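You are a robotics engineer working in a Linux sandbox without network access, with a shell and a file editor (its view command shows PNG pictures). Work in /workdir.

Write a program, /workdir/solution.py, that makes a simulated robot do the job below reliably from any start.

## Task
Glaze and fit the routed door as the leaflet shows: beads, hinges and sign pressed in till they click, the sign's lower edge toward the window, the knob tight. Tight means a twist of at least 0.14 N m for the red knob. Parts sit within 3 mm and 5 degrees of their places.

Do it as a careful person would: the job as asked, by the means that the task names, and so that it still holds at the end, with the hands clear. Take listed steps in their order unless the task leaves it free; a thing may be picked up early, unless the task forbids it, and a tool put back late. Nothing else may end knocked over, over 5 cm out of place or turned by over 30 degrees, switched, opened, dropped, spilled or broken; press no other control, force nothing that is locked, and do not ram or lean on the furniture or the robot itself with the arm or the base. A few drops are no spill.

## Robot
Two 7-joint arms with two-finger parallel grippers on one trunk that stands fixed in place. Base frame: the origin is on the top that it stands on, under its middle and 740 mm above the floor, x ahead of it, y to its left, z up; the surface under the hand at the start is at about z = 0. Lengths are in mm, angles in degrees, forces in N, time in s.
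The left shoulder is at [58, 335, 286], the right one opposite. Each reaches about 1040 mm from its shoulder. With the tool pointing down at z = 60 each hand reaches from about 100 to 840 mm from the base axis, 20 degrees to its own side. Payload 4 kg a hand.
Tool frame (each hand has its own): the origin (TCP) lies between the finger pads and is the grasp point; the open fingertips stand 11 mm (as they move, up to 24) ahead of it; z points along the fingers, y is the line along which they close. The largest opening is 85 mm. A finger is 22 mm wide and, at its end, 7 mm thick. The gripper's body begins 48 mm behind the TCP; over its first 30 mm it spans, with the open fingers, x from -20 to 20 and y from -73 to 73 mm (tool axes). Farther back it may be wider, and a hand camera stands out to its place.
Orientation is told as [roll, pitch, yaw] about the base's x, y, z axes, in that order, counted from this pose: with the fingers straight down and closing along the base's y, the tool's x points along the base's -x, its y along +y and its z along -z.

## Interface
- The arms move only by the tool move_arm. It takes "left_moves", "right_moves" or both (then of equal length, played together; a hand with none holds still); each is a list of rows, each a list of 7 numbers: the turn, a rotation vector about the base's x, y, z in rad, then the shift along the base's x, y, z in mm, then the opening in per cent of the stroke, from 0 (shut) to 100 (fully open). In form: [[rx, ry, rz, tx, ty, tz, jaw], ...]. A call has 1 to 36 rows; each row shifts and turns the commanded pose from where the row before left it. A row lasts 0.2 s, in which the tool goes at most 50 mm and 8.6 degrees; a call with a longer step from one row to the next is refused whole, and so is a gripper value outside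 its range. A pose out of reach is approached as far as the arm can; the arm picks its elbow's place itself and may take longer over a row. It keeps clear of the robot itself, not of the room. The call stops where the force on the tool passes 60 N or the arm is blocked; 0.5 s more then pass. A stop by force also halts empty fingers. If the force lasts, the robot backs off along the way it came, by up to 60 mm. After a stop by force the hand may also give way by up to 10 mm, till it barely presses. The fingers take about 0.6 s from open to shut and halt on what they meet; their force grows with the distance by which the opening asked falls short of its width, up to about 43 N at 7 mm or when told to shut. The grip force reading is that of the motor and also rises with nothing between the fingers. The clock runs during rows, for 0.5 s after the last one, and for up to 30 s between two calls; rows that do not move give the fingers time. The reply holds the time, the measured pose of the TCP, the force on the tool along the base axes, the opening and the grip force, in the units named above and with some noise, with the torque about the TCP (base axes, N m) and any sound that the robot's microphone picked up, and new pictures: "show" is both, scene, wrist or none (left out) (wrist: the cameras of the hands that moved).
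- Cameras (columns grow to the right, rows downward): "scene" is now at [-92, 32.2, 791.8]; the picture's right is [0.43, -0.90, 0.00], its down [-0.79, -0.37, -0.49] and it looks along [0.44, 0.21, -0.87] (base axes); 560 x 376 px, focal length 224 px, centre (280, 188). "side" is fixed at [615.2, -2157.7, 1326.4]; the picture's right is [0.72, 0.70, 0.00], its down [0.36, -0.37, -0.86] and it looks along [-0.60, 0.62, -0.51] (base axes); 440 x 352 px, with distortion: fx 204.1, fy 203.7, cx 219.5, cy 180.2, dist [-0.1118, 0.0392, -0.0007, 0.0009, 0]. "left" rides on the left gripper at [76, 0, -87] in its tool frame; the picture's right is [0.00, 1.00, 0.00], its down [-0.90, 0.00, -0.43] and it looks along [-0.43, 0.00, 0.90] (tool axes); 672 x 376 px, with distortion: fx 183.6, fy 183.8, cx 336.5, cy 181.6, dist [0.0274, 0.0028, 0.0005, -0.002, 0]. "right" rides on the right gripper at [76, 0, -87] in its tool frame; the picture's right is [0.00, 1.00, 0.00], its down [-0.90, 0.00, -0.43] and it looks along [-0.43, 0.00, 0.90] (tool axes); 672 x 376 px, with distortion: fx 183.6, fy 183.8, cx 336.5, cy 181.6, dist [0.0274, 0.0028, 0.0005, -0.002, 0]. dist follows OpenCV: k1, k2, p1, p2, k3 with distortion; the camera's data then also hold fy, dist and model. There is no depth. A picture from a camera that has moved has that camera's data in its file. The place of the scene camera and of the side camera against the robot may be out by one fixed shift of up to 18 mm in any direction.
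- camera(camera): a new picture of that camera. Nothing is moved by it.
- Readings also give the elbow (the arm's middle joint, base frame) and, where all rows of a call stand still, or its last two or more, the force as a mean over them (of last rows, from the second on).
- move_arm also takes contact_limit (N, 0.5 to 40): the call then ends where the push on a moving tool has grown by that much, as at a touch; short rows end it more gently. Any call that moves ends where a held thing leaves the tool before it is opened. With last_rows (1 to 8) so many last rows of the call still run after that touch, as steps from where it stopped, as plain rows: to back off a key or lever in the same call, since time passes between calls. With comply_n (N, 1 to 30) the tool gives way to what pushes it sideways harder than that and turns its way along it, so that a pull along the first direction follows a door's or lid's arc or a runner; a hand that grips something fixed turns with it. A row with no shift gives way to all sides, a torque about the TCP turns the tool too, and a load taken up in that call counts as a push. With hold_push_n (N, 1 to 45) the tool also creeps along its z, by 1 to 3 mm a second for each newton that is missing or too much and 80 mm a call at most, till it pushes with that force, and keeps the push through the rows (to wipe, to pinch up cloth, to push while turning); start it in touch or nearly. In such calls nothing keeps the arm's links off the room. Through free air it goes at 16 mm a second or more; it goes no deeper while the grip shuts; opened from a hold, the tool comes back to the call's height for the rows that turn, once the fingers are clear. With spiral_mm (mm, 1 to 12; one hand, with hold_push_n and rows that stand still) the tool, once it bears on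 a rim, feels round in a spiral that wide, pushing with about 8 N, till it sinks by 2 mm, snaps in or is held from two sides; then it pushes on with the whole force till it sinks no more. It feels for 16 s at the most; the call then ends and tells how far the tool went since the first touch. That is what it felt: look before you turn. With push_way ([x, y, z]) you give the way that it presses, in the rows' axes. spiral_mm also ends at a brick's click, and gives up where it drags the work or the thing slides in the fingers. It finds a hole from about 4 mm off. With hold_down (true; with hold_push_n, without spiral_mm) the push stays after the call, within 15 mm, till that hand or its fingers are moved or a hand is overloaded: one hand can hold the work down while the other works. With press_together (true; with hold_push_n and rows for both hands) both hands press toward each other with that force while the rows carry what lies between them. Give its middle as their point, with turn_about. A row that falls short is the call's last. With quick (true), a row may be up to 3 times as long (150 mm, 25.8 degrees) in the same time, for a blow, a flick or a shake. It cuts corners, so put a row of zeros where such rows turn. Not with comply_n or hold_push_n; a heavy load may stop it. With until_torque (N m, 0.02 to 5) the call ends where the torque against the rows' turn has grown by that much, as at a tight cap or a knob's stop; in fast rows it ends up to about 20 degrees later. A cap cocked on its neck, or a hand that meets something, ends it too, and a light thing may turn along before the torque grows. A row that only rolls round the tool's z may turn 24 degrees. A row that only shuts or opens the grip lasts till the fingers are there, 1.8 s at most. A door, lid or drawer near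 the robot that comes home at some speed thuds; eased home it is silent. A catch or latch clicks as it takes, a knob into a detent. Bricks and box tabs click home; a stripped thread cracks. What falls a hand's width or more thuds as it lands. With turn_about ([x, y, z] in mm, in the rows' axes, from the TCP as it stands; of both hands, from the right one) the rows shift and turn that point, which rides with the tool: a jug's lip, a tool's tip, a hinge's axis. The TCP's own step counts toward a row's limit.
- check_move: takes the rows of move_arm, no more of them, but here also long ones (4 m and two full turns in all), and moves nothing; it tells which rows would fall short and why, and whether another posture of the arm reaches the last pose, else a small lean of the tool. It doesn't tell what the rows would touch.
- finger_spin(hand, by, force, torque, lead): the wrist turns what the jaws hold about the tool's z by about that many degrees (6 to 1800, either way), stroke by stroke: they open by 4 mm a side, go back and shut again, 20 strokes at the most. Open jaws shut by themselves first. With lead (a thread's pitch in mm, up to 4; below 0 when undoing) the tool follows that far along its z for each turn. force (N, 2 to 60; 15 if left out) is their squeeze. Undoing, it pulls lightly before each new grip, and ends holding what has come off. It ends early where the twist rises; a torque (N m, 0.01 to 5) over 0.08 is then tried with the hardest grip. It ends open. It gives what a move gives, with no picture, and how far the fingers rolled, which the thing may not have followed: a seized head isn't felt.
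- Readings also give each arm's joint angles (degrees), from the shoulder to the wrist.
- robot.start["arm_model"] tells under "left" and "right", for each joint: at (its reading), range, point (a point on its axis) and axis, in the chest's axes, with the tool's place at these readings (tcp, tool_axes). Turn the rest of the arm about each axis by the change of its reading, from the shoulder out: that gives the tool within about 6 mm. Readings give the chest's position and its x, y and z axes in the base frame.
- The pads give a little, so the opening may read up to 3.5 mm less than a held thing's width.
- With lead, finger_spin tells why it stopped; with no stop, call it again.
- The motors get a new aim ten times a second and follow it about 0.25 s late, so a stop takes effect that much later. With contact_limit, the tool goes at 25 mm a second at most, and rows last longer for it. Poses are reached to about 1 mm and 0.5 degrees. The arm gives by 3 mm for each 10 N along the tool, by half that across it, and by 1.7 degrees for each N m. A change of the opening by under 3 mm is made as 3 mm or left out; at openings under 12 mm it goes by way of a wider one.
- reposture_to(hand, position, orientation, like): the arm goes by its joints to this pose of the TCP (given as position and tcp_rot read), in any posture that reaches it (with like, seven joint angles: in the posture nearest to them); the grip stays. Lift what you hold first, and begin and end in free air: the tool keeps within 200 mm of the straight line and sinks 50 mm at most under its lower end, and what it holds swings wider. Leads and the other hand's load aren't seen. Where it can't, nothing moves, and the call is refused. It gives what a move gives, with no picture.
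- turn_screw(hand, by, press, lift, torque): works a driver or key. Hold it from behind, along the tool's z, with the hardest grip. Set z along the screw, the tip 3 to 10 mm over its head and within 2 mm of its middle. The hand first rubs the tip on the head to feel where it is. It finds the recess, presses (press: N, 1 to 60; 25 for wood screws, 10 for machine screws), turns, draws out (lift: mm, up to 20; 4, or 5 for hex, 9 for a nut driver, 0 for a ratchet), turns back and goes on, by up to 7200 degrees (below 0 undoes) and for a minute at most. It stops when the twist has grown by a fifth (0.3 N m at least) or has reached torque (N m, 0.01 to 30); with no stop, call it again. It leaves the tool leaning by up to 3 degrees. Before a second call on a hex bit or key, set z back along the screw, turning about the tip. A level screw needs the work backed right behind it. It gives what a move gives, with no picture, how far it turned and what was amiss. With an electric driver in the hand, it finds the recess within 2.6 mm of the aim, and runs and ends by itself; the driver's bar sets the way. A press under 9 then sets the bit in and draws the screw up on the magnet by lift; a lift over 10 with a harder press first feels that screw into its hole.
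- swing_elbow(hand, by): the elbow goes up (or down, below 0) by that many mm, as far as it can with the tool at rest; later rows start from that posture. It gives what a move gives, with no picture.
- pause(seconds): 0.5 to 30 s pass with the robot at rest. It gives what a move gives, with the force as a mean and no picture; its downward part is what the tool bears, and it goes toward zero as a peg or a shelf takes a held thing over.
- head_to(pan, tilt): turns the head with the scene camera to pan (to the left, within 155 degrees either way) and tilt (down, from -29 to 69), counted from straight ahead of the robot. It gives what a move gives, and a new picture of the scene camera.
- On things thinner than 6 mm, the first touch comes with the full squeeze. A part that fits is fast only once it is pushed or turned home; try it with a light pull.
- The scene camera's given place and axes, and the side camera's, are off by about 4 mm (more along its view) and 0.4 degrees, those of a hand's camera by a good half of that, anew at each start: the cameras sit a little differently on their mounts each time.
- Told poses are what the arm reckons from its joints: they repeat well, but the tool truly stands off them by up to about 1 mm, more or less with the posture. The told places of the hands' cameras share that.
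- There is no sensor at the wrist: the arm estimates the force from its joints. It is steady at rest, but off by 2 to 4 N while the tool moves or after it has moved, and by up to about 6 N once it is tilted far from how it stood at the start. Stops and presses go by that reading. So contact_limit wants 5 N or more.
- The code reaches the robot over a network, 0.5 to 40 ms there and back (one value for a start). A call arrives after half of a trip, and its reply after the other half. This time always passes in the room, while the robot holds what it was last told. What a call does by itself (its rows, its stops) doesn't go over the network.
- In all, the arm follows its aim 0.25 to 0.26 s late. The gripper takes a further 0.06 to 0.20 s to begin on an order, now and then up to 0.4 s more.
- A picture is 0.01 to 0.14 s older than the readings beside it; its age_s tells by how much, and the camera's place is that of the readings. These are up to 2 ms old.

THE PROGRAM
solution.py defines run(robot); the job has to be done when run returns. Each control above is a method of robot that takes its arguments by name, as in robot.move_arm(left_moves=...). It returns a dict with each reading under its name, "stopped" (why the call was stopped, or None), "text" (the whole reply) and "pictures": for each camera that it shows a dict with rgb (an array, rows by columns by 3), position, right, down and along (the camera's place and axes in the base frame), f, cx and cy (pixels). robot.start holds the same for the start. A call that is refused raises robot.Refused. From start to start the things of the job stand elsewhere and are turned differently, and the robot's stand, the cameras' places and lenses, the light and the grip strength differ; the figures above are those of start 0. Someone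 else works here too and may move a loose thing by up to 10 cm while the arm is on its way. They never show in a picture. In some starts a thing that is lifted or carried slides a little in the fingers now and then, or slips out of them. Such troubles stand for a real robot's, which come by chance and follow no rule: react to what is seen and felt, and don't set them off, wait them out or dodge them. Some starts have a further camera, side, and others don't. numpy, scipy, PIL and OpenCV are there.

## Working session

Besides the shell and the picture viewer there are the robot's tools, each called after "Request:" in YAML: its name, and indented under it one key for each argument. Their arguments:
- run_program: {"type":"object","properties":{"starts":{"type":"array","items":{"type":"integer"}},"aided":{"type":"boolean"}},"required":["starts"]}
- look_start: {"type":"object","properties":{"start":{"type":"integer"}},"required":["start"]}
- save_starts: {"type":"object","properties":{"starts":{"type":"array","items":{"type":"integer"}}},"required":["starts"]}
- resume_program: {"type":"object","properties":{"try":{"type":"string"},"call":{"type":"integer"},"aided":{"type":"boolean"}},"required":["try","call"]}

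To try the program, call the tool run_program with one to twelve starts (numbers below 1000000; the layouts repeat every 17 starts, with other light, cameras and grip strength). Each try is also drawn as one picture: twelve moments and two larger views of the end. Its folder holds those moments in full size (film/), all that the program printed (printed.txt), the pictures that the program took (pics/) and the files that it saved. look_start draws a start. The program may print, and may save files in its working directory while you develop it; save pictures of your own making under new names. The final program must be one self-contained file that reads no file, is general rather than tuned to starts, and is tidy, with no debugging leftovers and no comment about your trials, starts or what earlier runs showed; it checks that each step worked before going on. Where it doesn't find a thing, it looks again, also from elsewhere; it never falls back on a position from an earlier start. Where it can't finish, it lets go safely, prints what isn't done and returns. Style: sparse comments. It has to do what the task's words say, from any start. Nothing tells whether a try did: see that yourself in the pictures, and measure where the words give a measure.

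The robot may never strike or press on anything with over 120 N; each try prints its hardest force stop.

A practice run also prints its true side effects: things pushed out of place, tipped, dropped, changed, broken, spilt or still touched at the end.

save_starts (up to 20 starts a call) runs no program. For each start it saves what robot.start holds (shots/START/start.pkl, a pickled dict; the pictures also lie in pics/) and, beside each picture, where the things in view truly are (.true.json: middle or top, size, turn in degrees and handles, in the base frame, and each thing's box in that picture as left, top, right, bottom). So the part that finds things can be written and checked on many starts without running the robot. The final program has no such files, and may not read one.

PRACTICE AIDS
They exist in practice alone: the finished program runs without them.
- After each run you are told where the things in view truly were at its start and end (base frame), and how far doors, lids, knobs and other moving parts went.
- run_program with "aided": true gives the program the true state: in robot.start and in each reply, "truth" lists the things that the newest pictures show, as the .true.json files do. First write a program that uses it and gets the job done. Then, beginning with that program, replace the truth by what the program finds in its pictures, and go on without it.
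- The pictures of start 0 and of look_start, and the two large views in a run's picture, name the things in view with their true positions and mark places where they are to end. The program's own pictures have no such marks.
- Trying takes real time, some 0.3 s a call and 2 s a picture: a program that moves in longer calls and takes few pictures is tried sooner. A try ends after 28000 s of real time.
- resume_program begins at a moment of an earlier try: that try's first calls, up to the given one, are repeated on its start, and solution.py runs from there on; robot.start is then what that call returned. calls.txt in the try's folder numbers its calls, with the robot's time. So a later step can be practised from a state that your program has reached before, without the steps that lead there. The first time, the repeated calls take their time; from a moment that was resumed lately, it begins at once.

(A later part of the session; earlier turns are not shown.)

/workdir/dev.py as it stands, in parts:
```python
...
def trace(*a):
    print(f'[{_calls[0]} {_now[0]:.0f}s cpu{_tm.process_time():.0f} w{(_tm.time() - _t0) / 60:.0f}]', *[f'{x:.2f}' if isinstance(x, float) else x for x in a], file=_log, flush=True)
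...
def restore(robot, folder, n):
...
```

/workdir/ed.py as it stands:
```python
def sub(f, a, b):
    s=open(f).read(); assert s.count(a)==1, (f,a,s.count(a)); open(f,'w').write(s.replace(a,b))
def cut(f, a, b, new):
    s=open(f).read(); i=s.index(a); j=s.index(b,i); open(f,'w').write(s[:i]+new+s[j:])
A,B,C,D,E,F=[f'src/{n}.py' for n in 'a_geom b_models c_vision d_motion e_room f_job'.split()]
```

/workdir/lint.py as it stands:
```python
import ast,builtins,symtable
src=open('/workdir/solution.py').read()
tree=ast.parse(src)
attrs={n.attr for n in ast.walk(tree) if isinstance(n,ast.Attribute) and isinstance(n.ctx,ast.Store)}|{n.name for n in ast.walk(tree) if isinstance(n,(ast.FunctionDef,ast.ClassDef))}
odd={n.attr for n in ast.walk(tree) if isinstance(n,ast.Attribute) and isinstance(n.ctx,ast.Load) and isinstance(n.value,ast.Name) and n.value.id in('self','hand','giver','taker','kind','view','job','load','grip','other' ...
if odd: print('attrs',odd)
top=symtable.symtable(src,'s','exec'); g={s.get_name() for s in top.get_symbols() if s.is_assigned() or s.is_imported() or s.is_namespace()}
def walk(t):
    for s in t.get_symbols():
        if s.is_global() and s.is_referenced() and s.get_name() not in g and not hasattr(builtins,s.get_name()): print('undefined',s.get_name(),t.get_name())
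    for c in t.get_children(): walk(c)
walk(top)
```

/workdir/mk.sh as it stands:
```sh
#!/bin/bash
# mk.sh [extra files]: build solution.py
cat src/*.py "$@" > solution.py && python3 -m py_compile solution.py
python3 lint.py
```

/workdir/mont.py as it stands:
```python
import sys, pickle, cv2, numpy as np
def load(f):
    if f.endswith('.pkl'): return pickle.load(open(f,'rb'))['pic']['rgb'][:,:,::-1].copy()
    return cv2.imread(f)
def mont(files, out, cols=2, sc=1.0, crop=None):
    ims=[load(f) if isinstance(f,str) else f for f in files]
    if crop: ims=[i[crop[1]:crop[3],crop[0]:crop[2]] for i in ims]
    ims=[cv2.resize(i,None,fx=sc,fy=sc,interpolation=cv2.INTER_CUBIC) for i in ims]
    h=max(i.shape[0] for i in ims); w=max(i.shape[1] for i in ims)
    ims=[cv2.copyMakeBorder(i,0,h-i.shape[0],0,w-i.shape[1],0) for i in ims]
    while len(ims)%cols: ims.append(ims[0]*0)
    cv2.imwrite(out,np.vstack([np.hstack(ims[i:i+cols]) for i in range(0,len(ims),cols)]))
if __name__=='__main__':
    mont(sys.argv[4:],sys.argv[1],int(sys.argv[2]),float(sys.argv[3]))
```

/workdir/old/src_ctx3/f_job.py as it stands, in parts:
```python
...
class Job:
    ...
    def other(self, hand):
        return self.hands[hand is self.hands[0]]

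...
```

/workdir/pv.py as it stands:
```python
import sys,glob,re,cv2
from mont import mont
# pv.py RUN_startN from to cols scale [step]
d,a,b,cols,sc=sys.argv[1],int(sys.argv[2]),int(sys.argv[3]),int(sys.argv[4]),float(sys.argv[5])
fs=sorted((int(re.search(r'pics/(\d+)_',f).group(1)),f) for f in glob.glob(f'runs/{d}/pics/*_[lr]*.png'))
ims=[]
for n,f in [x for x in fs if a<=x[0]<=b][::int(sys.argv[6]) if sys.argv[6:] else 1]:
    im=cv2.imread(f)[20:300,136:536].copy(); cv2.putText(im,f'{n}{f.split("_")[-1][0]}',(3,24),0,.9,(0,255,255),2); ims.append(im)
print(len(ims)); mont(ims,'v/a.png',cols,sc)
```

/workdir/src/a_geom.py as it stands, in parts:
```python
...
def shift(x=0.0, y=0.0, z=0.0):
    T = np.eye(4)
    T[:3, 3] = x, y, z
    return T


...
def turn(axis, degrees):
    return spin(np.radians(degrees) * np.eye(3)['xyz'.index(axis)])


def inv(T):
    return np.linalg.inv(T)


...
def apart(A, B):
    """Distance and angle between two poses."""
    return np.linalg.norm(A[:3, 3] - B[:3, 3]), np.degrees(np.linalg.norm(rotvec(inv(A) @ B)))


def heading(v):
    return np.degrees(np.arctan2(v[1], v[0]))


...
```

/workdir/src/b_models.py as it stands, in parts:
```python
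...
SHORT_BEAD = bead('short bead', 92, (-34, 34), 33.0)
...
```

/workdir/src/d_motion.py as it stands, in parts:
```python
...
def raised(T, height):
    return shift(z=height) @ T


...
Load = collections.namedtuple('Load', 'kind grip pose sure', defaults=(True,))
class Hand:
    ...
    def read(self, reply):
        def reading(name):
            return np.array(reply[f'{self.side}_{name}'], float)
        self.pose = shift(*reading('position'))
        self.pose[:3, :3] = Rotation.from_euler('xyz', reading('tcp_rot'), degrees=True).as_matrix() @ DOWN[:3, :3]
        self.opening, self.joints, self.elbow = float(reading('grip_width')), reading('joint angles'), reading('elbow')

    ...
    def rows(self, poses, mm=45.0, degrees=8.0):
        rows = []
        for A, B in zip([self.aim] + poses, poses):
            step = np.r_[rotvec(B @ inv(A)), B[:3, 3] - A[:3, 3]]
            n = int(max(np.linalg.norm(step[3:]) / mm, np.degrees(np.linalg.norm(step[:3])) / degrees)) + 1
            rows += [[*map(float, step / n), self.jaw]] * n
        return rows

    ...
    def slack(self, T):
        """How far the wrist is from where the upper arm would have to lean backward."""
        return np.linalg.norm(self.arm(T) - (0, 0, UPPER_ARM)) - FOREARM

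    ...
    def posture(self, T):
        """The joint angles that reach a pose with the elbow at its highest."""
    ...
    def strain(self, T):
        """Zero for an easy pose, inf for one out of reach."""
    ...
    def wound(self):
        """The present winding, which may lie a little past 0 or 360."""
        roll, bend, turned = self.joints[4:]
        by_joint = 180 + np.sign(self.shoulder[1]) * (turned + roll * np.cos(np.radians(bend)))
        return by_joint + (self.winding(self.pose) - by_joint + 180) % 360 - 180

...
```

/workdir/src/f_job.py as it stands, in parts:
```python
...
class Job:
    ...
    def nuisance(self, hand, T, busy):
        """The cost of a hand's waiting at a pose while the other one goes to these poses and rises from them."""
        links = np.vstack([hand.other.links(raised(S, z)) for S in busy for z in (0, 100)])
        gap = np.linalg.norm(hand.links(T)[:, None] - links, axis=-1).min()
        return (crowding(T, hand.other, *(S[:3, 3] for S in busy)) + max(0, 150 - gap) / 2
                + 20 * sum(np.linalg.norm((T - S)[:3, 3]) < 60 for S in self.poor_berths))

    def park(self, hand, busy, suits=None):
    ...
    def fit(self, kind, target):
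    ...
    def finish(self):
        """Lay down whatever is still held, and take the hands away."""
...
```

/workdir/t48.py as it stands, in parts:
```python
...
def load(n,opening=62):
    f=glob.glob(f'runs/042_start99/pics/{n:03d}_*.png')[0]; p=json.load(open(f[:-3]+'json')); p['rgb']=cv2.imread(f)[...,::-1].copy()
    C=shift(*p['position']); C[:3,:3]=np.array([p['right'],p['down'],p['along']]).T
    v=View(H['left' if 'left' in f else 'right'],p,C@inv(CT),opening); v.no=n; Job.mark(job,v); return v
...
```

Request:
run_program:
  starts: [105,106,107,108,109,110,111,112,113,114,115,116]

```text
start 105: the program ran to its end; ended at 850 s after 445 calls; force stops 0; side effects: none; picture: runs/047_start105/film.png
truly, at the start (base frame, mm): window pane middle [173.0, 585.0, 16.0], turned -66.0 degrees; long glazing bead middle [364.0, 99.0, 9.0], turned -6.0 degrees; long glazing bead middle [356.0, 1.0, 9.0], turned 10.0 degrees; short glazing bead middle [279.0, -77.0, 6.0], turned 121.0 degrees; short glazing bead middle [488.0, 8.0, 6.0], turned -2.0 degrees; first aid sign middle [208.0, 92.0, 6.0], turned -172.0 degrees; knock-in hinge middle [280.0, 751.0, 13.0], turned -143.0 degrees; knock-in hinge middle [565.0, 658.0, 13.0], turned 20.0 degrees; red knob middle [193.0, -42.0, 16.0], turned 118.0 degrees; hinge block middle [390.0, 700.0, 8.0], turned -90.0 degrees; pane rest middle [294.0, 575.0, 7.0], turned 22.0 degrees; end board middle [360.0, -166.0, 46.0], turned -90.0 degrees; end board middle [360.0, -210.0, 46.0], turned -90.0 degrees; grooved shelf middle [360.0, -254.0, 42.0], turned -90.0 degrees; leaflet middle [604.0, 321.0, 133.0], turned -90.0 degrees; routed door frame middle [350.0, 310.0, 21.0], turned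 -90.0 degrees
truly, at the end (base frame, mm): window pane middle [349.0, 308.0, 21.0], turned -90.0 degrees; long glazing bead middle [401.0, 309.0, 25.0], turned 90.0 degrees; long glazing bead middle [297.0, 309.0, 25.0], turned 90.0 degrees; short glazing bead middle [349.0, 220.0, 25.0], turned 90.0 degrees; short glazing bead middle [349.0, 398.0, 25.0], turned -90.0 degrees; first aid sign middle [349.0, 432.0, 27.0], turned -90.0 degrees; knock-in hinge middle [436.0, 224.0, 31.0], turned -90.0 degrees; knock-in hinge middle [436.0, 394.0, 31.0], turned -90.0 degrees; red knob middle [269.0, 309.0, 40.0], turned -61.0 degrees; guard rail middle [200.0, -675.0, 6.0], turned 0.0 degrees; guard rail middle [245.0, -580.0, 6.0], turned 0.0 degrees; pane rest middle [294.0, 575.0, 7.0], turned 22.0 degrees; hinge block middle [390.0, 700.0, 8.0], turned -90.0 degrees; guard rail middle [200.0, -485.0, 6.0], turned 0.0 degrees; door rest middle [360.0, -845.0, 9.0], turned 0.0 degrees; plain side middle [360.0, -386.0, 41.0], turned 180.0 degrees

start 106: the program ran to its end; ended at 1003 s after 554 calls; force stops 0; side effects: none; picture: runs/047_start106/film.png
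truly, at the start (base frame, mm): window pane middle [284.0, 412.0, 22.0], turned -11.0 degrees; long glazing bead middle [303.0, -60.0, 9.0], turned -1.0 degrees; long glazing bead middle [307.0, -111.0, 9.0], turned -1.0 degrees; short glazing bead middle [139.0, -201.0, 6.0], turned -17.0 degrees; short glazing bead middle [309.0, -220.0, 6.0], turned -129.0 degrees; first aid sign middle [131.0, 246.0, 6.0], turned 179.0 degrees; knock-in hinge middle [554.0, 431.0, 13.0], turned -104.0 degrees; knock-in hinge middle [537.0, 572.0, 13.0], turned 65.0 degrees; red knob middle [105.0, 72.0, 16.0], turned -103.0 degrees; leaflet middle [564.0, 61.0, 133.0], turned -87.0 degrees; pane rest middle [284.0, 412.0, 7.0], turned -11.0 degrees; hinge block middle [340.0, 550.0, 8.0], turned -90.0 degrees; routed door frame middle [300.0, 160.0, 21.0], turned -90.0 degrees; end board middle [310.0, -316.0, 46.0], turned -90.0 degrees; end board middle [310.0, -360.0, 46.0], turned -90.0 degrees
truly, at the end (base frame, mm): window pane middle [300.0, 159.0, 21.0], turned -90.0 degrees; long glazing bead middle [352.0, 160.0, 25.0], turned 90.0 degrees; long glazing bead middle [248.0, 161.0, 25.0], turned 90.0 degrees; short glazing bead middle [299.0, 71.0, 25.0], turned -90.0 degrees; short glazing bead middle [301.0, 249.0, 25.0], turned -90.0 degrees; first aid sign middle [301.0, 283.0, 27.0], turned -90.0 degrees; knock-in hinge middle [387.0, 245.0, 31.0], turned -90.0 degrees; knock-in hinge middle [386.0, 75.0, 31.0], turned -90.0 degrees; red knob middle [220.0, 161.0, 40.0], turned -93.0 degrees; hinge block middle [340.0, 550.0, 8.0], turned -90.0 degrees; pane rest middle [284.0, 412.0, 7.0], turned -11.0 degrees; plain side middle [310.0, -536.0, 41.0],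 turned 180.0 degrees; hinge side middle [310.0, -485.0, 47.0], turned 180.0 degrees; guard rail middle [150.0, -635.0, 6.0], turned 0.0 degrees; guard rail middle [195.0, -730.0, 6.0], turned 0.0 degrees; grooved shelf middle [310.0, -448.0, 42.0], turned -90.0 degrees

start 107: the program ran to its end; ended at 963 s after 530 calls; force stops 0; side effects: none; picture: runs/047_start107/film.png
truly, at the start (base frame, mm): window pane middle [250.0, 552.0, 21.0], turned -172.0 degrees; long glazing bead middle [178.0, 350.0, 6.0], turned -97.0 degrees; long glazing bead middle [124.0, 86.0, 6.0], turned -79.0 degrees; short glazing bead middle [308.0, 14.0, 6.0], turned -6.0 degrees; short glazing bead middle [419.0, -56.0, 6.0], turned 83.0 degrees; first aid sign middle [423.0, 73.0, 6.0], turned 112.0 degrees; knock-in hinge middle [214.0, 736.0, 13.0], turned 154.0 degrees; knock-in hinge middle [487.0, 592.0, 13.0], turned 88.0 degrees; red knob middle [230.0, -18.0, 16.0], turned 158.0 degrees; pane rest middle [316.0, 576.0, 7.0], turned 6.0 degrees; routed door frame middle [350.0, 310.0, 21.0], turned -90.0 degrees; hinge block middle [390.0, 700.0, 8.0], turned -90.0 degrees; leaflet middle [613.0, 290.0, 133.0], turned -86.0 degrees; end board middle [360.0, -166.0, 46.0], turned -90.0 degrees; end board middle [360.0, -210.0, 46.0], turned -90.0 degrees; grooved shelf middle [360.0, -254.0, 42.0], turned -90.0 degrees
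truly, at the end (base frame, mm): window pane middle [349.0, 308.0, 21.0], turned 90.0 degrees; long glazing bead middle [401.0, 309.0, 25.0], turned 90.0 degrees; long glazing bead middle [297.0, 309.0, 25.0], turned 90.0 degrees; short glazing bead middle [349.0, 398.0, 25.0], turned -90.0 degrees; short glazing bead middle [349.0, 220.0, 25.0], turned 90.0 degrees; first aid sign middle [349.0, 432.0, 27.0], turned -90.0 degrees; knock-in hinge middle [436.0, 224.0, 31.0], turned -90.0 degrees; knock-in hinge middle [436.0, 394.0, 31.0], turned -90.0 degrees; red knob middle [269.0, 309.0, 40.0], turned -151.0 degrees; guard rail middle [200.0, -675.0, 6.0], turned 0.0 degrees; guard rail middle [245.0, -580.0, 6.0], turned 0.0 degrees; pane rest middle [316.0, 576.0, 7.0], turned 6.0 degrees; hinge block middle [390.0, 700.0, 8.0], turned -90.0 degrees; guard rail middle [200.0, -485.0, 6.0], turned 0.0 degrees; door rest middle [360.0, -845.0, 9.0], turned 0.0 degrees; plain side middle [360.0, -386.0, 41.0], turned 180.0 degrees

start 108: the program ran to its end; ended at 1047 s after 531 calls; force stops 0; side effects: none; picture: runs/047_start108/film.png
truly, at the start (base frame, mm): window pane middle [193.0, 440.0, 18.0], turned 177.0 degrees; long glazing bead middle [371.0, 20.0, 9.0], turned -1.0 degrees; long glazing bead middle [360.0, -34.0, 9.0], turned -8.0 degrees; short glazing bead middle [377.0, -126.0, 6.0], turned -158.0 degrees; short glazing bead middle [599.0, -99.0, 6.0], turned -102.0 degrees; first aid sign middle [191.0, 0.0, 6.0], turned -46.0 degrees; knock-in hinge middle [423.0, 427.0, 13.0], turned 177.0 degrees; knock-in hinge middle [502.0, 472.0, 13.0], turned 127.0 degrees; red knob middle [281.0, -163.0, 16.0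], turned -101.0 degrees; pane rest middle [284.0, 473.0, 7.0], turned 5.0 degrees; hinge block middle [390.0, 600.0, 8.0], turned -90.0 degrees; routed door frame middle [350.0, 210.0, 21.0], turned -90.0 degrees; leaflet middle [613.0, 161.0, 133.0], turned -93.0 degrees; end board middle [360.0, -266.0, 46.0], turned -90.0 degrees; end board middle [360.0, -310.0, 46.0], turned -90.0 degrees; grooved shelf middle [360.0, -354.0, 42.0], turned -90.0 degrees
truly, at the end (base frame, mm): window pane middle [349.0, 209.0, 21.0], turned 90.0 degrees; long glazing bead middle [402.0, 209.0, 25.0], turned 90.0 degrees; long glazing bead middle [297.0, 209.0, 25.0], turned -90.0 degrees; short glazing bead middle [349.0, 120.0, 25.0], turned -90.0 degrees; short glazing bead middle [349.0, 298.0, 25.0], turned 90.0 degrees; first aid sign middle [349.0, 332.0, 27.0], turned -90.0 degrees; knock-in hinge middle [436.0, 294.0, 31.0], turned -90.0 degrees; knock-in hinge middle [436.0, 124.0, 31.0], turned -90.0 degrees; red knob middle [269.0, 209.0, 40.0], turned 30.0 degrees; guard rail middle [245.0, -680.0, 6.0], turned 0.0 degrees; guard rail middle [200.0, -585.0, 6.0], turned 0.0 degrees; plain side middle [360.0, -486.0, 41.0], turned 180.0 degrees; guard rail middle [200.0, -775.0, 6.0], turned 0.0 degrees; hinge block middle [390.0, 600.0, 8.0], turned -90.0 degrees; pane rest middle [285.0, 473.0, 7.0], turned 5.0 degrees; hinge side middle [360.0, -435.0, 47.0], turned 180.0 degrees

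start 109: the program ran to its end; ended at 1072 s after 564 calls; force stops 0; side effects: none; picture: runs/047_start109/film.png
truly, at the start (base frame, mm): window pane middle [231.0, 429.0, 17.0], turned 4.0 degrees; long glazing bead middle [236.0, -53.0, 6.0], turned -9.0 degrees; long glazing bead middle [463.0, -97.0, 6.0], turned 177.0 degrees; short glazing bead middle [477.0, -247.0, 6.0], turned 114.0 degrees; short glazing bead middle [168.0, -233.0, 6.0], turned -126.0 degrees; first aid sign middle [322.0, -188.0, 6.0], turned -32.0 degrees; knock-in hinge middle [571.0, 506.0, 13.0], turned 111.0 degrees; red knob middle [95.0, -155.0, 16.0], turned 129.0 degrees; leaflet middle [537.0, 195.0, 133.0], turned -90.0 degrees; routed door frame middle [300.0, 160.0, 21.0], turned -90.0 degrees; pane rest middle [352.0, 426.0, 7.0], turned 7.0 degrees; hinge block middle [254.0, 564.0, 8.0], turned -90.0 degrees; end board middle [310.0, -316.0, 46.0], turned -90.0 degrees
truly, at the end (base frame, mm): window pane middle [300.0, 160.0, 21.0], turned -90.0 degrees; long glazing bead middle [352.0, 159.0, 25.0], turned -90.0 degrees; long glazing bead middle [248.0, 160.0, 25.0], turned 90.0 degrees; short glazing bead middle [299.0, 70.0, 25.0], turned -90.0 degrees; short glazing bead middle [300.0, 249.0, 25.0], turned 90.0 degrees; first aid sign middle [300.0, 282.0, 27.0], turned -90.0 degrees; knock-in hinge middle [387.0, 244.0, 31.0], turned -90.0 degrees; knock-in hinge middle [386.0, 74.0, 31.0], turned -90.0 degrees; red knob middle [220.0, 160.0, 40.0], turned 148.0 degrees; hinge block middle [256.0, 564.0, 8.0], turned -91.0 degrees; plain side middle [310.0, -536.0, 41.0], turned 180.0 degrees; pane rest middle [352.0,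 426.0, 7.0], turned 7.0 degrees; hinge side middle [310.0, -485.0, 47.0], turned 180.0 degrees; guard rail middle [150.0, -635.0, 6.0], turned 0.0 degrees; guard rail middle [195.0, -730.0, 6.0], turned 0.0 degrees; grooved shelf middle [310.0, -448.0, 42.0], turned -90.0 degrees

start 110: the program ran to its end; ended at 937 s after 496 calls; force stops 0; side effects: none; picture: runs/047_start110/film.png
truly, at the start (base frame, mm): window pane middle [273.0, 454.0, 22.0], turned -171.0 degrees; long glazing bead middle [345.0, 13.0, 9.0], turned -2.0 degrees; long glazing bead middle [386.0, -46.0, 9.0], turned 9.0 degrees; short glazing bead middle [500.0, -188.0, 6.0], turned 52.0 degrees; short glazing bead middle [375.0, -108.0, 6.0], turned 75.0 degrees; first aid sign middle [137.0, -15.0, 6.0], turned -140.0 degrees; knock-in hinge middle [471.0, 410.0, 13.0], turned 157.0 degrees; knock-in hinge middle [276.0, 595.0, 13.0], turned 63.0 degrees; red knob middle [378.0, -167.0, 16.0], turned -145.0 degrees; leaflet middle [615.0, 153.0, 133.0], turned -93.0 degrees; end board middle [360.0, -266.0, 46.0], turned -90.0 degrees; routed door frame middle [350.0, 210.0, 21.0], turned -90.0 degrees; end board middle [360.0, -310.0, 46.0], turned -90.0 degrees; pane rest middle [295.0, 477.0, 7.0], turned 13.0 degrees; hinge block middle [390.0, 600.0, 8.0], turned -90.0 degrees; grooved shelf middle [360.0, -354.0, 42.0], turned -90.0 degrees
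truly, at the end (base frame, mm): window pane middle [351.0, 209.0, 21.0], turned 90.0 degrees; long glazing bead middle [402.0, 209.0, 25.0], turned 90.0 degrees; long glazing bead middle [298.0, 210.0, 25.0], turned 90.0 degrees; short glazing bead middle [349.0, 120.0, 25.0], turned -90.0 degrees; short glazing bead middle [351.0, 299.0, 25.0], turned 90.0 degrees; first aid sign middle [351.0, 333.0, 27.0], turned -90.0 degrees; knock-in hinge middle [437.0, 294.0, 31.0], turned -90.0 degrees; knock-in hinge middle [436.0, 124.0, 31.0], turned -90.0 degrees; red knob middle [270.0, 210.0, 40.0], turned 147.0 degrees; guard rail middle [245.0, -680.0, 6.0], turned 0.0 degrees; guard rail middle [200.0, -585.0, 6.0], turned 0.0 degrees; plain side middle [360.0, -486.0, 41.0], turned 180.0 degrees; guard rail middle [200.0, -775.0, 6.0], turned 0.0 degrees; hinge block middle [390.0, 600.0, 8.0], turned -90.0 degrees; pane rest middle [295.0, 477.0, 7.0], turned 13.0 degrees; hinge side middle [360.0, -435.0, 47.0], turned 180.0 degrees

start 111: the program ran to its end; ended at 923 s after 484 calls; force stops 0; side effects: none; picture: runs/047_start111/film.png
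truly, at the start (base frame, mm): window pane middle [277.0, 408.0, 22.0], turned -170.0 degrees; long glazing bead middle [307.0, -44.0, 9.0], turned -5.0 degrees; long glazing bead middle [330.0, -100.0, 9.0], turned 0.0 degrees; short glazing bead middle [341.0, -182.0, 6.0], turned -137.0 degrees; short glazing bead middle [160.0, -125.0, 6.0], turned 68.0 degrees; knock-in hinge middle [456.0, 569.0, 13.0], turned -164.0 degrees; red knob middle [423.0, -145.0, 16.0], turned 139.0 degrees; leaflet middle [555.0, 111.0, 133.0], turned -87.0 degrees; routed door frame middle [300.0, 160.0, 21.0], turned -90.0 degrees; hinge block middle [340.0, 550.0, 8.0], turned -90.0 degrees; pane rest middle [301.0, 433.0, 7.0], turned 21.0 degrees; end board middle [310.0, -316.0, 46.0], turned -90.0 degrees; end board middle [310.0, -360.0, 46.0], turned -90.0 degrees
truly, at the end (base frame, mm): window pane middle [300.0, 159.0, 21.0], turned 89.0 degrees; long glazing bead middle [352.0, 159.0, 25.0], turned 90.0 degrees; long glazing bead middle [248.0, 160.0, 25.0], turned 90.0 degrees; short glazing bead middle [301.0, 249.0, 25.0], turned -90.0 degrees; short glazing bead middle [300.0, 70.0, 25.0], turned 90.0 degrees; first aid sign middle [301.0, 282.0, 27.0], turned -90.0 degrees; knock-in hinge middle [386.0, 74.0, 31.0], turned -90.0 degrees; knock-in hinge middle [387.0, 244.0, 31.0], turned -91.0 degrees; red knob middle [220.0, 160.0, 40.0], turned -32.0 degrees; hinge block middle [340.0, 550.0, 8.0], turned -90.0 degrees; plain side middle [310.0, -536.0, 41.0], turned 180.0 degrees; hinge side middle [310.0, -485.0, 47.0], turned 180.0 degrees; guard rail middle [150.0, -635.0, 6.0], turned 0.0 degrees; guard rail middle [195.0, -730.0, 6.0], turned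 0.0 degrees; grooved shelf middle [310.0, -448.0, 42.0], turned -90.0 degrees; grooved shelf middle [310.0, -404.0, 42.0], turned -90.0 degrees

start 112: the program ran to its end; ended at 1045 s after 583 calls; force stops 0; side effects: none; picture: runs/047_start112/film.png
truly, at the start (base frame, mm): window pane middle [343.0, 481.0, 22.0], turned -2.0 degrees; long glazing bead middle [286.0, 29.0, 6.0], turned -176.0 degrees; long glazing bead middle [177.0, 287.0, 6.0], turned 80.0 degrees; short glazing bead middle [475.0, -188.0, 6.0], turned 82.0 degrees; short glazing bead middle [421.0, -64.0, 6.0], turned -41.0 degrees; first aid sign middle [275.0, -65.0, 6.0], turned -150.0 degrees; knock-in hinge middle [339.0, 594.0, 13.0], turned 11.0 degrees; knock-in hinge middle [536.0, 638.0, 19.0], turned 94.0 degrees; red knob middle [168.0, -143.0, 16.0], turned 33.0 degrees; pane rest middle [343.0, 481.0, 7.0], turned -2.0 degrees; hinge block middle [455.0, 635.0, 8.0], turned -79.0 degrees; routed door frame middle [350.0, 210.0, 21.0], turned -90.0 degrees; leaflet middle [616.0, 256.0, 133.0], turned -86.0 degrees; end board middle [360.0, -266.0, 46.0], turned -90.0 degrees
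truly, at the end (base frame, mm): window pane middle [349.0, 210.0, 21.0], turned 90.0 degrees; long glazing bead middle [297.0, 209.0, 25.0], turned 90.0 degrees; long glazing bead middle [402.0, 209.0, 25.0], turned 90.0 degrees; short glazing bead middle [350.0, 298.0, 25.0], turned -90.0 degrees; short glazing bead middle [349.0, 120.0, 25.0], turned 90.0 degrees; first aid sign middle [350.0, 332.0, 27.0], turned -90.0 degrees; knock-in hinge middle [436.0, 294.0, 31.0], turned -90.0 degrees; knock-in hinge middle [436.0, 124.0, 31.0], turned -90.0 degrees; red knob middle [269.0, 209.0, 40.0], turned -122.0 degrees; guard rail middle [245.0, -680.0, 6.0], turned 0.0 degrees; guard rail middle [200.0, -585.0, 6.0], turned 0.0 degrees; plain side middle [360.0, -486.0, 41.0], turned 180.0 degrees; guard rail middle [200.0, -775.0, 6.0], turned 0.0 degrees; hinge side middle [360.0, -435.0, 47.0], turned 180.0 degrees; pane rest middle [343.0, 481.0, 7.0], turned -2.0 degrees; hinge block middle [455.0, 635.0, 8.0], turned -79.0 degrees

start 113: the program ran to its end; ended at 971 s after 519 calls; force stops 0; side effects: none; picture: runs/047_start113/film.png
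truly, at the start (base frame, mm): window pane middle [257.0, 462.0, 20.0], turned -171.0 degrees; long glazing bead middle [318.0, -6.0, 9.0], turned 11.0 degrees; long glazing bead middle [574.0, -58.0, 6.0], turned 164.0 degrees; short glazing bead middle [419.0, -96.0, 6.0], turned -172.0 degrees; short glazing bead middle [556.0, -241.0, 6.0], turned -108.0 degrees; first aid sign middle [143.0, 148.0, 6.0], turned 88.0 degrees; knock-in hinge middle [278.0, 592.0, 13.0], turned -98.0 degrees; knock-in hinge middle [447.0, 454.0, 13.0], turned 159.0 degrees; red knob middle [256.0, -183.0, 16.0], turned -109.0 degrees; leaflet middle [632.0, 225.0, 133.0], turned -90.0 degrees; pane rest middle [333.0, 490.0, 7.0], turned 1.0 degrees; hinge block middle [390.0, 600.0, 8.0], turned -90.0 degrees; routed door frame middle [350.0, 210.0, 21.0], turned -90.0 degrees; end board middle [360.0, -266.0, 46.0], turned -90.0 degrees; end board middle [360.0, -310.0, 46.0], turned -90.0 degrees; grooved shelf middle [360.0, -354.0, 42.0], turned -90.0 degrees
truly, at the end (base frame, mm): window pane middle [350.0, 209.0, 21.0], turned 90.0 degrees; long glazing bead middle [403.0, 209.0, 25.0], turned 90.0 degrees; long glazing bead middle [298.0, 210.0, 25.0], turned 90.0 degrees; short glazing bead middle [351.0, 299.0, 25.0], turned -90.0 degrees; short glazing bead middle [350.0, 120.0, 25.0], turned -90.0 degrees; first aid sign middle [351.0, 332.0, 27.0], turned -90.0 degrees; knock-in hinge middle [436.0, 124.0, 31.0], turned -90.0 degrees; knock-in hinge middle [437.0, 294.0, 31.0], turned -90.0 degrees; red knob middle [270.0, 210.0, 40.0], turned 59.0 degrees; guard rail middle [245.0, -680.0, 6.0], turned 0.0 degrees; guard rail middle [200.0, -585.0, 6.0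], turned 0.0 degrees; plain side middle [360.0, -486.0, 41.0], turned 180.0 degrees; guard rail middle [200.0, -775.0, 6.0], turned 0.0 degrees; hinge block middle [390.0, 600.0, 8.0], turned -90.0 degrees; pane rest middle [333.0, 490.0, 7.0], turned 1.0 degrees; hinge side middle [360.0, -435.0, 47.0], turned 180.0 degrees

start 114: the program ran to its end; ended at 1031 s after 749 calls; force stops 0; side effects: none; picture: runs/047_start114/film.png
truly, at the start (base frame, mm): window pane middle [160.0, 697.0, 20.0], turned -68.0 degrees; long glazing bead middle [215.0, -6.0, 6.0], turned 177.0 degrees; long glazing bead middle [55.0, -140.0, 6.0], turned 87.0 degrees; short glazing bead middle [387.0, -46.0, 9.0], turned -82.0 degrees; short glazing bead middle [355.0, -91.0, 6.0], turned -83.0 degrees; first aid sign middle [389.0, -173.0, 6.0], turned 144.0 degrees; knock-in hinge middle [421.0, 501.0, 13.0], turned 35.0 degrees; knock-in hinge middle [404.0, 577.0, 13.0], turned 129.0 degrees; red knob middle [107.0, -92.0, 16.0], turned -82.0 degrees; leaflet middle [511.0, 213.0, 133.0], turned -90.0 degrees; routed door frame middle [250.0, 210.0, 21.0], turned -90.0 degrees; pane rest middle [255.0, 475.0, 7.0], turned 0.0 degrees; end board middle [260.0, -266.0, 46.0], turned -90.0 degrees; hinge block middle [206.0, 643.0, 8.0], turned -82.0 degrees; end board middle [260.0, -310.0, 46.0], turned -90.0 degrees
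truly, at the end (base frame, mm): window pane middle [251.0, 210.0, 21.0], turned -90.0 degrees; long glazing bead middle [302.0, 210.0, 25.0], turned 90.0 degrees; long glazing bead middle [198.0, 211.0, 25.0], turned 90.0 degrees; short glazing bead middle [249.0, 121.0, 25.0], turned -90.0 degrees; short glazing bead middle [251.0, 300.0, 25.0], turned 90.0 degrees; first aid sign middle [251.0, 333.0, 27.0], turned -90.0 degrees; knock-in hinge middle [337.0, 295.0, 31.0], turned -91.0 degrees; knock-in hinge middle [336.0, 125.0, 31.0], turned -90.0 degrees; red knob middle [170.0, 211.0, 40.0], turned -91.0 degrees; hinge block middle [206.0, 643.0, 8.0], turned -82.0 degrees; plain side middle [260.0, -486.0, 41.0], turned 180.0 degrees; guard rail middle [145.0, -680.0, 6.0], turned 0.0 degrees; hinge side middle [260.0, -435.0, 47.0], turned 180.0 degrees; guard rail middle [100.0, -585.0, 6.0], turned 0.0 degrees; pane rest middle [255.0, 475.0, 7.0], turned 0.0 degrees; guard rail middle [100.0, -775.0, 6.0], turned 0.0 degrees

start 115: the program ran to its end; ended at 997 s after 545 calls; force stops 0; side effects: none; picture: runs/047_start115/film.png
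truly, at the start (base frame, mm): window pane middle [301.0, 582.0, 22.0], turned 0.0 degrees; long glazing bead middle [342.0, 105.0, 9.0], turned 9.0 degrees; long glazing bead middle [454.0, 37.0, 6.0], turned 13.0 degrees; short glazing bead middle [528.0, -31.0, 6.0], turned -88.0 degrees; short glazing bead middle [364.0, -65.0, 6.0], turned 86.0 degrees; first aid sign middle [159.0, 41.0, 6.0], turned -57.0 degrees; knock-in hinge middle [240.0, 685.0, 13.0], turned -120.0 degrees; knock-in hinge middle [567.0, 689.0, 13.0], turned -152.0 degrees; red knob middle [305.0, 15.0, 16.0], turned -166.0 degrees; leaflet middle [600.0, 362.0, 133.0], turned -82.0 degrees; pane rest middle [301.0, 582.0, 7.0], turned 0.0 degrees; routed door frame middle [350.0, 310.0, 21.0], turned -90.0 degrees; hinge block middle [390.0, 700.0, 8.0], turned -90.0 degrees; end board middle [360.0, -166.0, 46.0], turned -90.0 degrees; end board middle [360.0, -210.0, 46.0], turned -90.0 degrees; grooved shelf middle [360.0, -254.0, 42.0], turned -90.0 degrees
truly, at the end (base frame, mm): window pane middle [352.0, 309.0, 21.0], turned 90.0 degrees; long glazing bead middle [403.0, 309.0, 25.0], turned 90.0 degrees; long glazing bead middle [299.0, 309.0, 25.0], turned 90.0 degrees; short glazing bead middle [351.0, 398.0, 25.0], turned -90.0 degrees; short glazing bead middle [351.0, 220.0, 25.0], turned 90.0 degrees; first aid sign middle [351.0, 432.0, 27.0], turned -90.0 degrees; knock-in hinge middle [437.0, 394.0, 31.0], turned -90.0 degrees; knock-in hinge middle [437.0, 224.0, 31.0], turned -90.0 degrees; red knob middle [271.0, 309.0, 40.0], turned 119.0 degrees; guard rail middle [200.0, -675.0, 6.0], turned 0.0 degrees; guard rail middle [245.0, -580.0, 6.0], turned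 0.0 degrees; pane rest middle [301.0, 582.0, 7.0], turned 0.0 degrees; hinge block middle [390.0, 700.0, 8.0], turned -90.0 degrees; guard rail middle [200.0, -485.0, 6.0], turned 0.0 degrees; door rest middle [360.0, -845.0, 9.0], turned 0.0 degrees; plain side middle [360.0, -386.0, 41.0], turned 180.0 degrees

start 116: the program ran to its end; ended at 1299 s after 719 calls; force stops 0; side effects: none; picture: runs/047_start116/film.png
truly, at the start (base frame, mm): window pane middle [512.0, 569.0, 21.0], turned 177.0 degrees; long glazing bead middle [295.0, 131.0, 6.0], turned -177.0 degrees; long glazing bead middle [340.0, 45.0, 6.0], turned -177.0 degrees; short glazing bead middle [397.0, -33.0, 6.0], turned -113.0 degrees; short glazing bead middle [165.0, -82.0, 6.0], turned 114.0 degrees; first aid sign middle [78.0, 114.0, 6.0], turned 135.0 degrees; knock-in hinge middle [181.0, 402.0, 13.0], turned -86.0 degrees; knock-in hinge middle [307.0, 827.0, 13.0], turned 81.0 degrees; red knob middle [238.0, -18.0, 16.0], turned -86.0 degrees; end board middle [360.0, -166.0, 46.0], turned -90.0 degrees; hinge block middle [390.0, 700.0, 8.0], turned -90.0 degrees; pane rest middle [447.0, 551.0, 7.0], turned -2.0 degrees; end board middle [360.0, -210.0, 46.0], turned -90.0 degrees; grooved shelf middle [360.0, -254.0, 42.0], turned -90.0 degrees; leaflet middle [603.0, 225.0, 133.0], turned -87.0 degrees; grooved shelf middle [360.0, -298.0, 42.0], turned -90.0 degrees
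truly, at the end (base frame, mm): window pane middle [350.0, 309.0, 21.0], turned 90.0 degrees; long glazing bead middle [402.0, 309.0, 25.0], turned 90.0 degrees; long glazing bead middle [298.0, 310.0, 25.0], turned 90.0 degrees; short glazing bead middle [351.0, 399.0, 25.0], turned -90.0 degrees; short glazing bead middle [349.0, 220.0, 25.0], turned 90.0 degrees; first aid sign middle [351.0, 433.0, 27.0], turned -90.0 degrees; knock-in hinge middle [437.0, 394.0, 31.0], turned -90.0 degrees; knock-in hinge middle [436.0, 224.0, 31.0], turned -90.0 degrees; red knob middle [270.0, 310.0, 40.0], turned 147.0 degrees; guard rail middle [200.0, -675.0, 6.0], turned 0.0 degrees; guard rail middle [245.0, -580.0, 6.0], turned 0.0 degrees; hinge block middle [390.0, 700.0, 8.0], turned -90.0 degrees; guard rail middle [200.0, -485.0, 6.0], turned 0.0 degrees; pane rest middle [447.0, 551.0, 7.0], turned -2.0 degrees; door rest middle [360.0, -845.0, 9.0], turned 0.0 degrees; plain side middle [360.0, -386.0, 41.0], turned 180.0 degrees
```

```bash
cd /workdir; cat runs/047_*/printed.txt | wc -c; for s in 105 106 107 108 109 110 111 112 113 114 115 116; do echo $s $(awk '{print $4}' runs/047_start$s/calls.txt | sort | uniq -c | awk '{printf "%s:%s ",$2,$1}') pics $(ls runs/047_start$s/pics/*.png | wc -l); done; awk '{k=$4; if(k=="check_move"||k=="reposture_to") n++; else {if(n>8) print "run of",n,"before call",$1,$2; n=0}}' runs/047_start114/calls.txt; python3 - <<'E'
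import cv2,numpy as np
ims=[cv2.imread(f'runs/047_start{s}/film.png')[620:985,640:] for s in (114,116)]
cv2.imwrite('v/a.png',np.hstack(ims))
E
```

```text
0
105 check_move:70 finger_spin:19 move_arm:316 reposture_to:28 swing_elbow:12 pics 65
106 check_move:85 finger_spin:19 move_arm:370 reposture_to:65 swing_elbow:15 pics 76
107 check_move:76 finger_spin:19 move_arm:350 reposture_to:69 swing_elbow:16 pics 71
108 check_move:86 finger_spin:19 move_arm:359 reposture_to:48 swing_elbow:18 pics 77
109 check_move:87 finger_spin:19 move_arm:383 reposture_to:59 swing_elbow:16 pics 78
110 check_move:80 finger_spin:19 move_arm:348 reposture_to:29 swing_elbow:20 pics 74
111 check_move:79 finger_spin:19 move_arm:336 reposture_to:35 swing_elbow:15 pics 72
112 check_move:89 finger_spin:19 move_arm:383 reposture_to:78 swing_elbow:14 pics 82
113 check_move:81 finger_spin:19 move_arm:352 reposture_to:46 swing_elbow:21 pics 75
114 check_move:287 finger_spin:19 move_arm:380 reposture_to:48 swing_elbow:15 pics 73
115 check_move:86 finger_spin:19 move_arm:364 reposture_to:58 swing_elbow:18 pics 80
116 check_move:104 finger_spin:19 move_arm:469 reposture_to:103 swing_elbow:24 pics 95
run of 41 before call 345 461.4
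run of 41 before call 387 466.9
run of 41 before call 429 472.6
run of 41 before call 471 478.6
run of 41 before call 513 483.8
```

View /workdir/v/a.png

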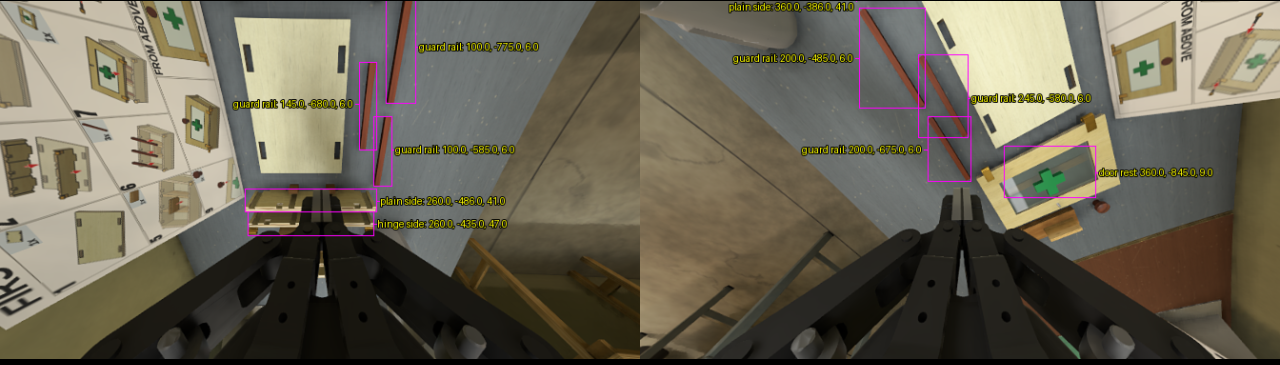

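```bash
cd /workdir && awk '$1>=285 && $1<=530 && $4!="check_move"' runs/047_start114/calls.txt | tr '\n' ';' | cut -c1-900; echo; for f in $(ls runs/047_start114/pics/*.json | awk -F'[/_]' '$5>265 && $5<545'); do echo $(basename $f) $(python3 -c "import json;d=json.load(open('$f'));print(d['position'],d['along'])"); done; python3 pv.py 047_start114 265 749 8 .4 2
```

```text
285 427.3 s move_arm;287 428.2 s move_arm;288 429.4 s reposture_to;289 431.1 s reposture_to;290 433.0 s reposture_to;291 434.9 s reposture_to;292 435.8 s move_arm;294 436.8 s move_arm;295 438.1 s reposture_to;296 441.2 s reposture_to;297 444.3 s reposture_to;298 447.2 s reposture_to;299 448.1 s move_arm;300 448.9 s move_arm;301 450.1 s move_arm;302 452.4 s move_arm;303 455.3 s move_arm;345 461.4 s move_arm;387 466.9 s move_arm;429 472.6 s move_arm;471 478.6 s move_arm;513 483.8 s move_arm;515 486.7 s move_arm;516 493.8 s move_arm;517 495.2 s move_arm;518 496.2 s move_arm;520 498.7 s move_arm;521 499.4 s move_arm;523 501.6 s move_arm;524 502.3 s move_arm;526 504.1 s move_arm;527 504.8 s move_arm;529 507.3 s move_arm;530 508.1 s move_arm;

282_right.json [275.5, -48.5, 213.3] [-0.217, -0.3667, -0.9047]
285_right.json [431.0, -139.3, 214.0] [-0.2162, -0.3698, -0.9036]
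288_right.json [395.8, -20.3, 214.6] [-0.2166, -0.3686, -0.904]
299_left.json [381.6, -85.6, 166.6] [-0.3322, -0.0447, -0.9422]
317_right.json [400.6, -121.9, 219.6] [-0.424, 0.6118, -0.6678]
318_left.json [327.9, 76.2, 177.6] [0.4288, -0.61, -0.6664]
320_right.json [445.1, -108.3, 213.8] [-0.423, 0.6119, -0.6683]
343_right.json [315.4, 299.4, 172.2] [-0.3314, 0.0029, -0.9435]
19
```

View /workdir/v/a.png

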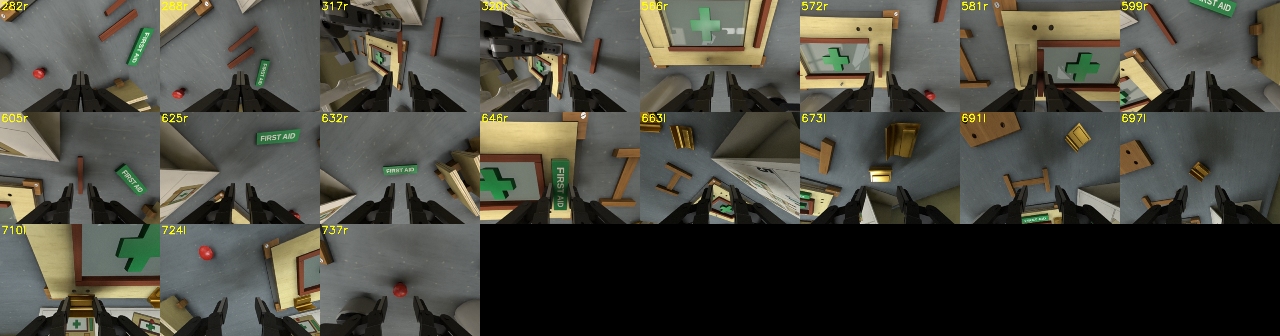

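```bash
cd /workdir && cat > body.py <<'E'
def run(robot):
    for k in ('left_position','left_tcp_rot','left_joint angles','left_elbow','right_position','right_tcp_rot','right_joint angles','right_elbow','right_grip_width','stopped'): print(k, robot.start.get(k))
    job, todo = restore(robot, '041_start2001', 3)
    for h in job.hands: h.read(robot.start); h.aim = h.pose; h.jaw = 100 * h.opening / 85
    L, R = job.hands; R.jaw = 0.0
    print('slack', R.slack(R.pose), 'strain', R.strain(R.pose), 'wound', R.wound(), 'posture', R.posture(R.pose))
    for z in (30, 100, 160):
        print(z, robot.check_move(right_moves=R.rows([raised(R.pose, z)], 4000, 360))['text'][:400].replace('\n', ' | '))
E
./mk.sh dev.py body.py
```

```text
(no output)
```

Request:
resume_program:
  try: "047_start114"
  call: 345

```text
start 114: the program ran to its end; ended at 464 s after 3 calls; force stops 0; side effects: glaze short1 is still touched; picture: runs/048_start114/film.png
truly, at the start (base frame, mm): window pane middle [160.0, 697.0, 20.0], turned -68.0 degrees; long glazing bead middle [215.0, -6.0, 6.0], turned 177.0 degrees; long glazing bead middle [55.0, -140.0, 6.0], turned 87.0 degrees; short glazing bead middle [387.0, -46.0, 9.0], turned -82.0 degrees; short glazing bead middle [355.0, -91.0, 6.0], turned -83.0 degrees; first aid sign middle [389.0, -173.0, 6.0], turned 144.0 degrees; knock-in hinge middle [421.0, 501.0, 13.0], turned 35.0 degrees; knock-in hinge middle [404.0, 577.0, 13.0], turned 129.0 degrees; red knob middle [107.0, -92.0, 16.0], turned -82.0 degrees; leaflet middle [511.0, 213.0, 133.0], turned -90.0 degrees; routed door frame middle [250.0, 210.0, 21.0], turned -90.0 degrees; pane rest middle [255.0, 475.0, 7.0], turned 0.0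 degrees; end board middle [260.0, -266.0, 46.0], turned -90.0 degrees; hinge block middle [206.0, 643.0, 8.0], turned -82.0 degrees; end board middle [260.0, -310.0, 46.0], turned -90.0 degrees
truly, at the end (base frame, mm): window pane middle [249.0, 211.0, 21.0], turned -90.0 degrees; long glazing bead middle [301.0, 211.0, 25.0], turned 90.0 degrees; long glazing bead middle [197.0, 211.0, 25.0], turned 90.0 degrees; short glazing bead middle [387.0, -46.0, 9.0], turned -82.0 degrees; short glazing bead middle [253.0, 298.0, 42.0], turned 90.0 degrees; knock-in hinge middle [421.0, 501.0, 13.0], turned 35.0 degrees; knock-in hinge middle [404.0, 577.0, 13.0], turned 129.0 degrees; red knob middle [107.0, -92.0, 16.0], turned -82.0 degrees; routed door frame middle [249.0, 211.0, 21.0], turned -90.0 degrees; pane rest middle [255.0, 475.0, 7.0], turned 0.0 degrees; hinge block middle [206.0, 643.0, 8.0], turned -82.0 degrees; leaflet middle [511.0, 214.0, 133.0], turned -90.0 degrees
left_position [140.9, 630.7, 189.8]
left_tcp_rot [0.0, 0.1, 15.0]
left_joint angles [-58.5, 9.5, 19.1, 120.8, -3.9, 50.3, -115.1]
left_elbow [93.0, 394.0, 699.9]
right_position [246.1, 299.1, 68.3]
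right_tcp_rot [-0.1, 17.5, 179.9]
right_joint angles [91.6, 59.1, 24.1, 60.2, -3.9, 59.6, -77.6]
right_elbow [54.9, 32.0, 500.0]
right_grip_width 10.8
stopped None
slack 408.0366017849328 strain 0.0 wound 261.6798120084891 posture [ 81.6   57.98   0.    59.53  19.82  61.27 -91.09]
30 every row is in reach
100 every row is in reach
160 right hand would fall short: row 1 (row 1: the arm would meet the other arm; short by 47.0 mm and 0.0 degrees; another posture of the arm reaches the last pose)
```

```bash
cd /workdir && cat > e.py <<'E'
from ed import *
sub(F, """        links = np.vstack([hand.other.links(raised(S, z)) for S in busy for z in (0, 100)])
""", """        rises = (0, 100, 200) if hand.other.load and not hand.other.load.sure else (0, 100)
        links = np.vstack([hand.other.links(raised(S, z)) for S in busy for z in rises])
""")
sub(F, """                + 20 * sum(np.linalg.norm((T - S)[:3, 3]) < 60 for S in self.poor_berths))
""", """                + sum(max(0, 25 - np.linalg.norm((T - S)[:3, 3]) / 8) for S in self.poor_berths))
""")
E
python3 e.py && cat > body.py <<'E'
def run(robot):
    job, todo = restore(robot, '041_start2001', 3)
    for h in job.hands: h.read(robot.start); h.aim = h.pose; h.jaw = 100 * h.opening / 85
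    L, R = job.hands; R.jaw = 0.0; L.parked = True; R.parked = False
    job.room.door = shift(249.3, 210.5) @ turn('z', heading(job.room.door[:2, 0]))
    part = shift(253, 298, 42) @ turn('z', 180)
    grip = min((g for g in SHORT_BEAD.grips if g.fits), key=lambda g: min(sum(apart(part @ t @ g.tool, R.pose)) for t in SHORT_BEAD.twins))
    R.load = Load(SHORT_BEAD, grip, inv(grip.tool), False)
    t = Job.travel
    def travel(self, hand, goal):
        t(self, hand, goal); trace('went', hand.side, goal[:3, 3])
    Job.travel = travel
    job.views = []
    job.fit(*todo[0]); job.finish(); trace('END')
E
./mk.sh dev.py body.py
```

```text
(no output)
```

Request:
resume_program:
  try: "047_start114"
  call: 345

```text
start 114: the program ran to its end; ended at 535 s after 121 calls; force stops 0; side effects: none; picture: runs/049_start114/film.png
truly, at the start (base frame, mm): window pane middle [160.0, 697.0, 20.0], turned -68.0 degrees; long glazing bead middle [215.0, -6.0, 6.0], turned 177.0 degrees; long glazing bead middle [55.0, -140.0, 6.0], turned 87.0 degrees; short glazing bead middle [387.0, -46.0, 9.0], turned -82.0 degrees; short glazing bead middle [355.0, -91.0, 6.0], turned -83.0 degrees; first aid sign middle [389.0, -173.0, 6.0], turned 144.0 degrees; knock-in hinge middle [421.0, 501.0, 13.0], turned 35.0 degrees; knock-in hinge middle [404.0, 577.0, 13.0], turned 129.0 degrees; red knob middle [107.0, -92.0, 16.0], turned -82.0 degrees; leaflet middle [511.0, 213.0, 133.0], turned -90.0 degrees; routed door frame middle [250.0, 210.0, 21.0], turned -90.0 degrees; pane rest middle [255.0, 475.0, 7.0], turned 0.0 degrees; end board middle [260.0, -266.0, 46.0], turned -90.0 degrees; hinge block middle [206.0, 643.0, 8.0], turned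 -82.0 degrees; end board middle [260.0, -310.0, 46.0], turned -90.0 degrees
truly, at the end (base frame, mm): window pane middle [249.0, 210.0, 21.0], turned -90.0 degrees; long glazing bead middle [301.0, 210.0, 25.0], turned 90.0 degrees; long glazing bead middle [197.0, 210.0, 25.0], turned 90.0 degrees; short glazing bead middle [387.0, -46.0, 9.0], turned -82.0 degrees; short glazing bead middle [249.0, 300.0, 25.0], turned 90.0 degrees; first aid sign middle [389.0, -173.0, 6.0], turned 144.0 degrees; knock-in hinge middle [421.0, 501.0, 13.0], turned 35.0 degrees; knock-in hinge middle [404.0, 577.0, 13.0], turned 129.0 degrees; red knob middle [107.0, -92.0, 16.0], turned -82.0 degrees; plain side middle [260.0, -486.0, 41.0], turned 180.0 degrees; guard rail middle [145.0, -680.0, 6.0], turned 0.0 degrees; hinge side middle [260.0, -435.0, 47.0], turned 180.0 degrees; guard rail middle [100.0, -585.0, 6.0], turned 0.0 degrees; guard rail middle [100.0, -775.0, 6.0], turned 0.0 degrees; grooved shelf middle [260.0, -398.0, 42.0], turned -90.0 degrees; leaflet middle [529.0, -680.0, 133.0], turned -90.0 degrees
```

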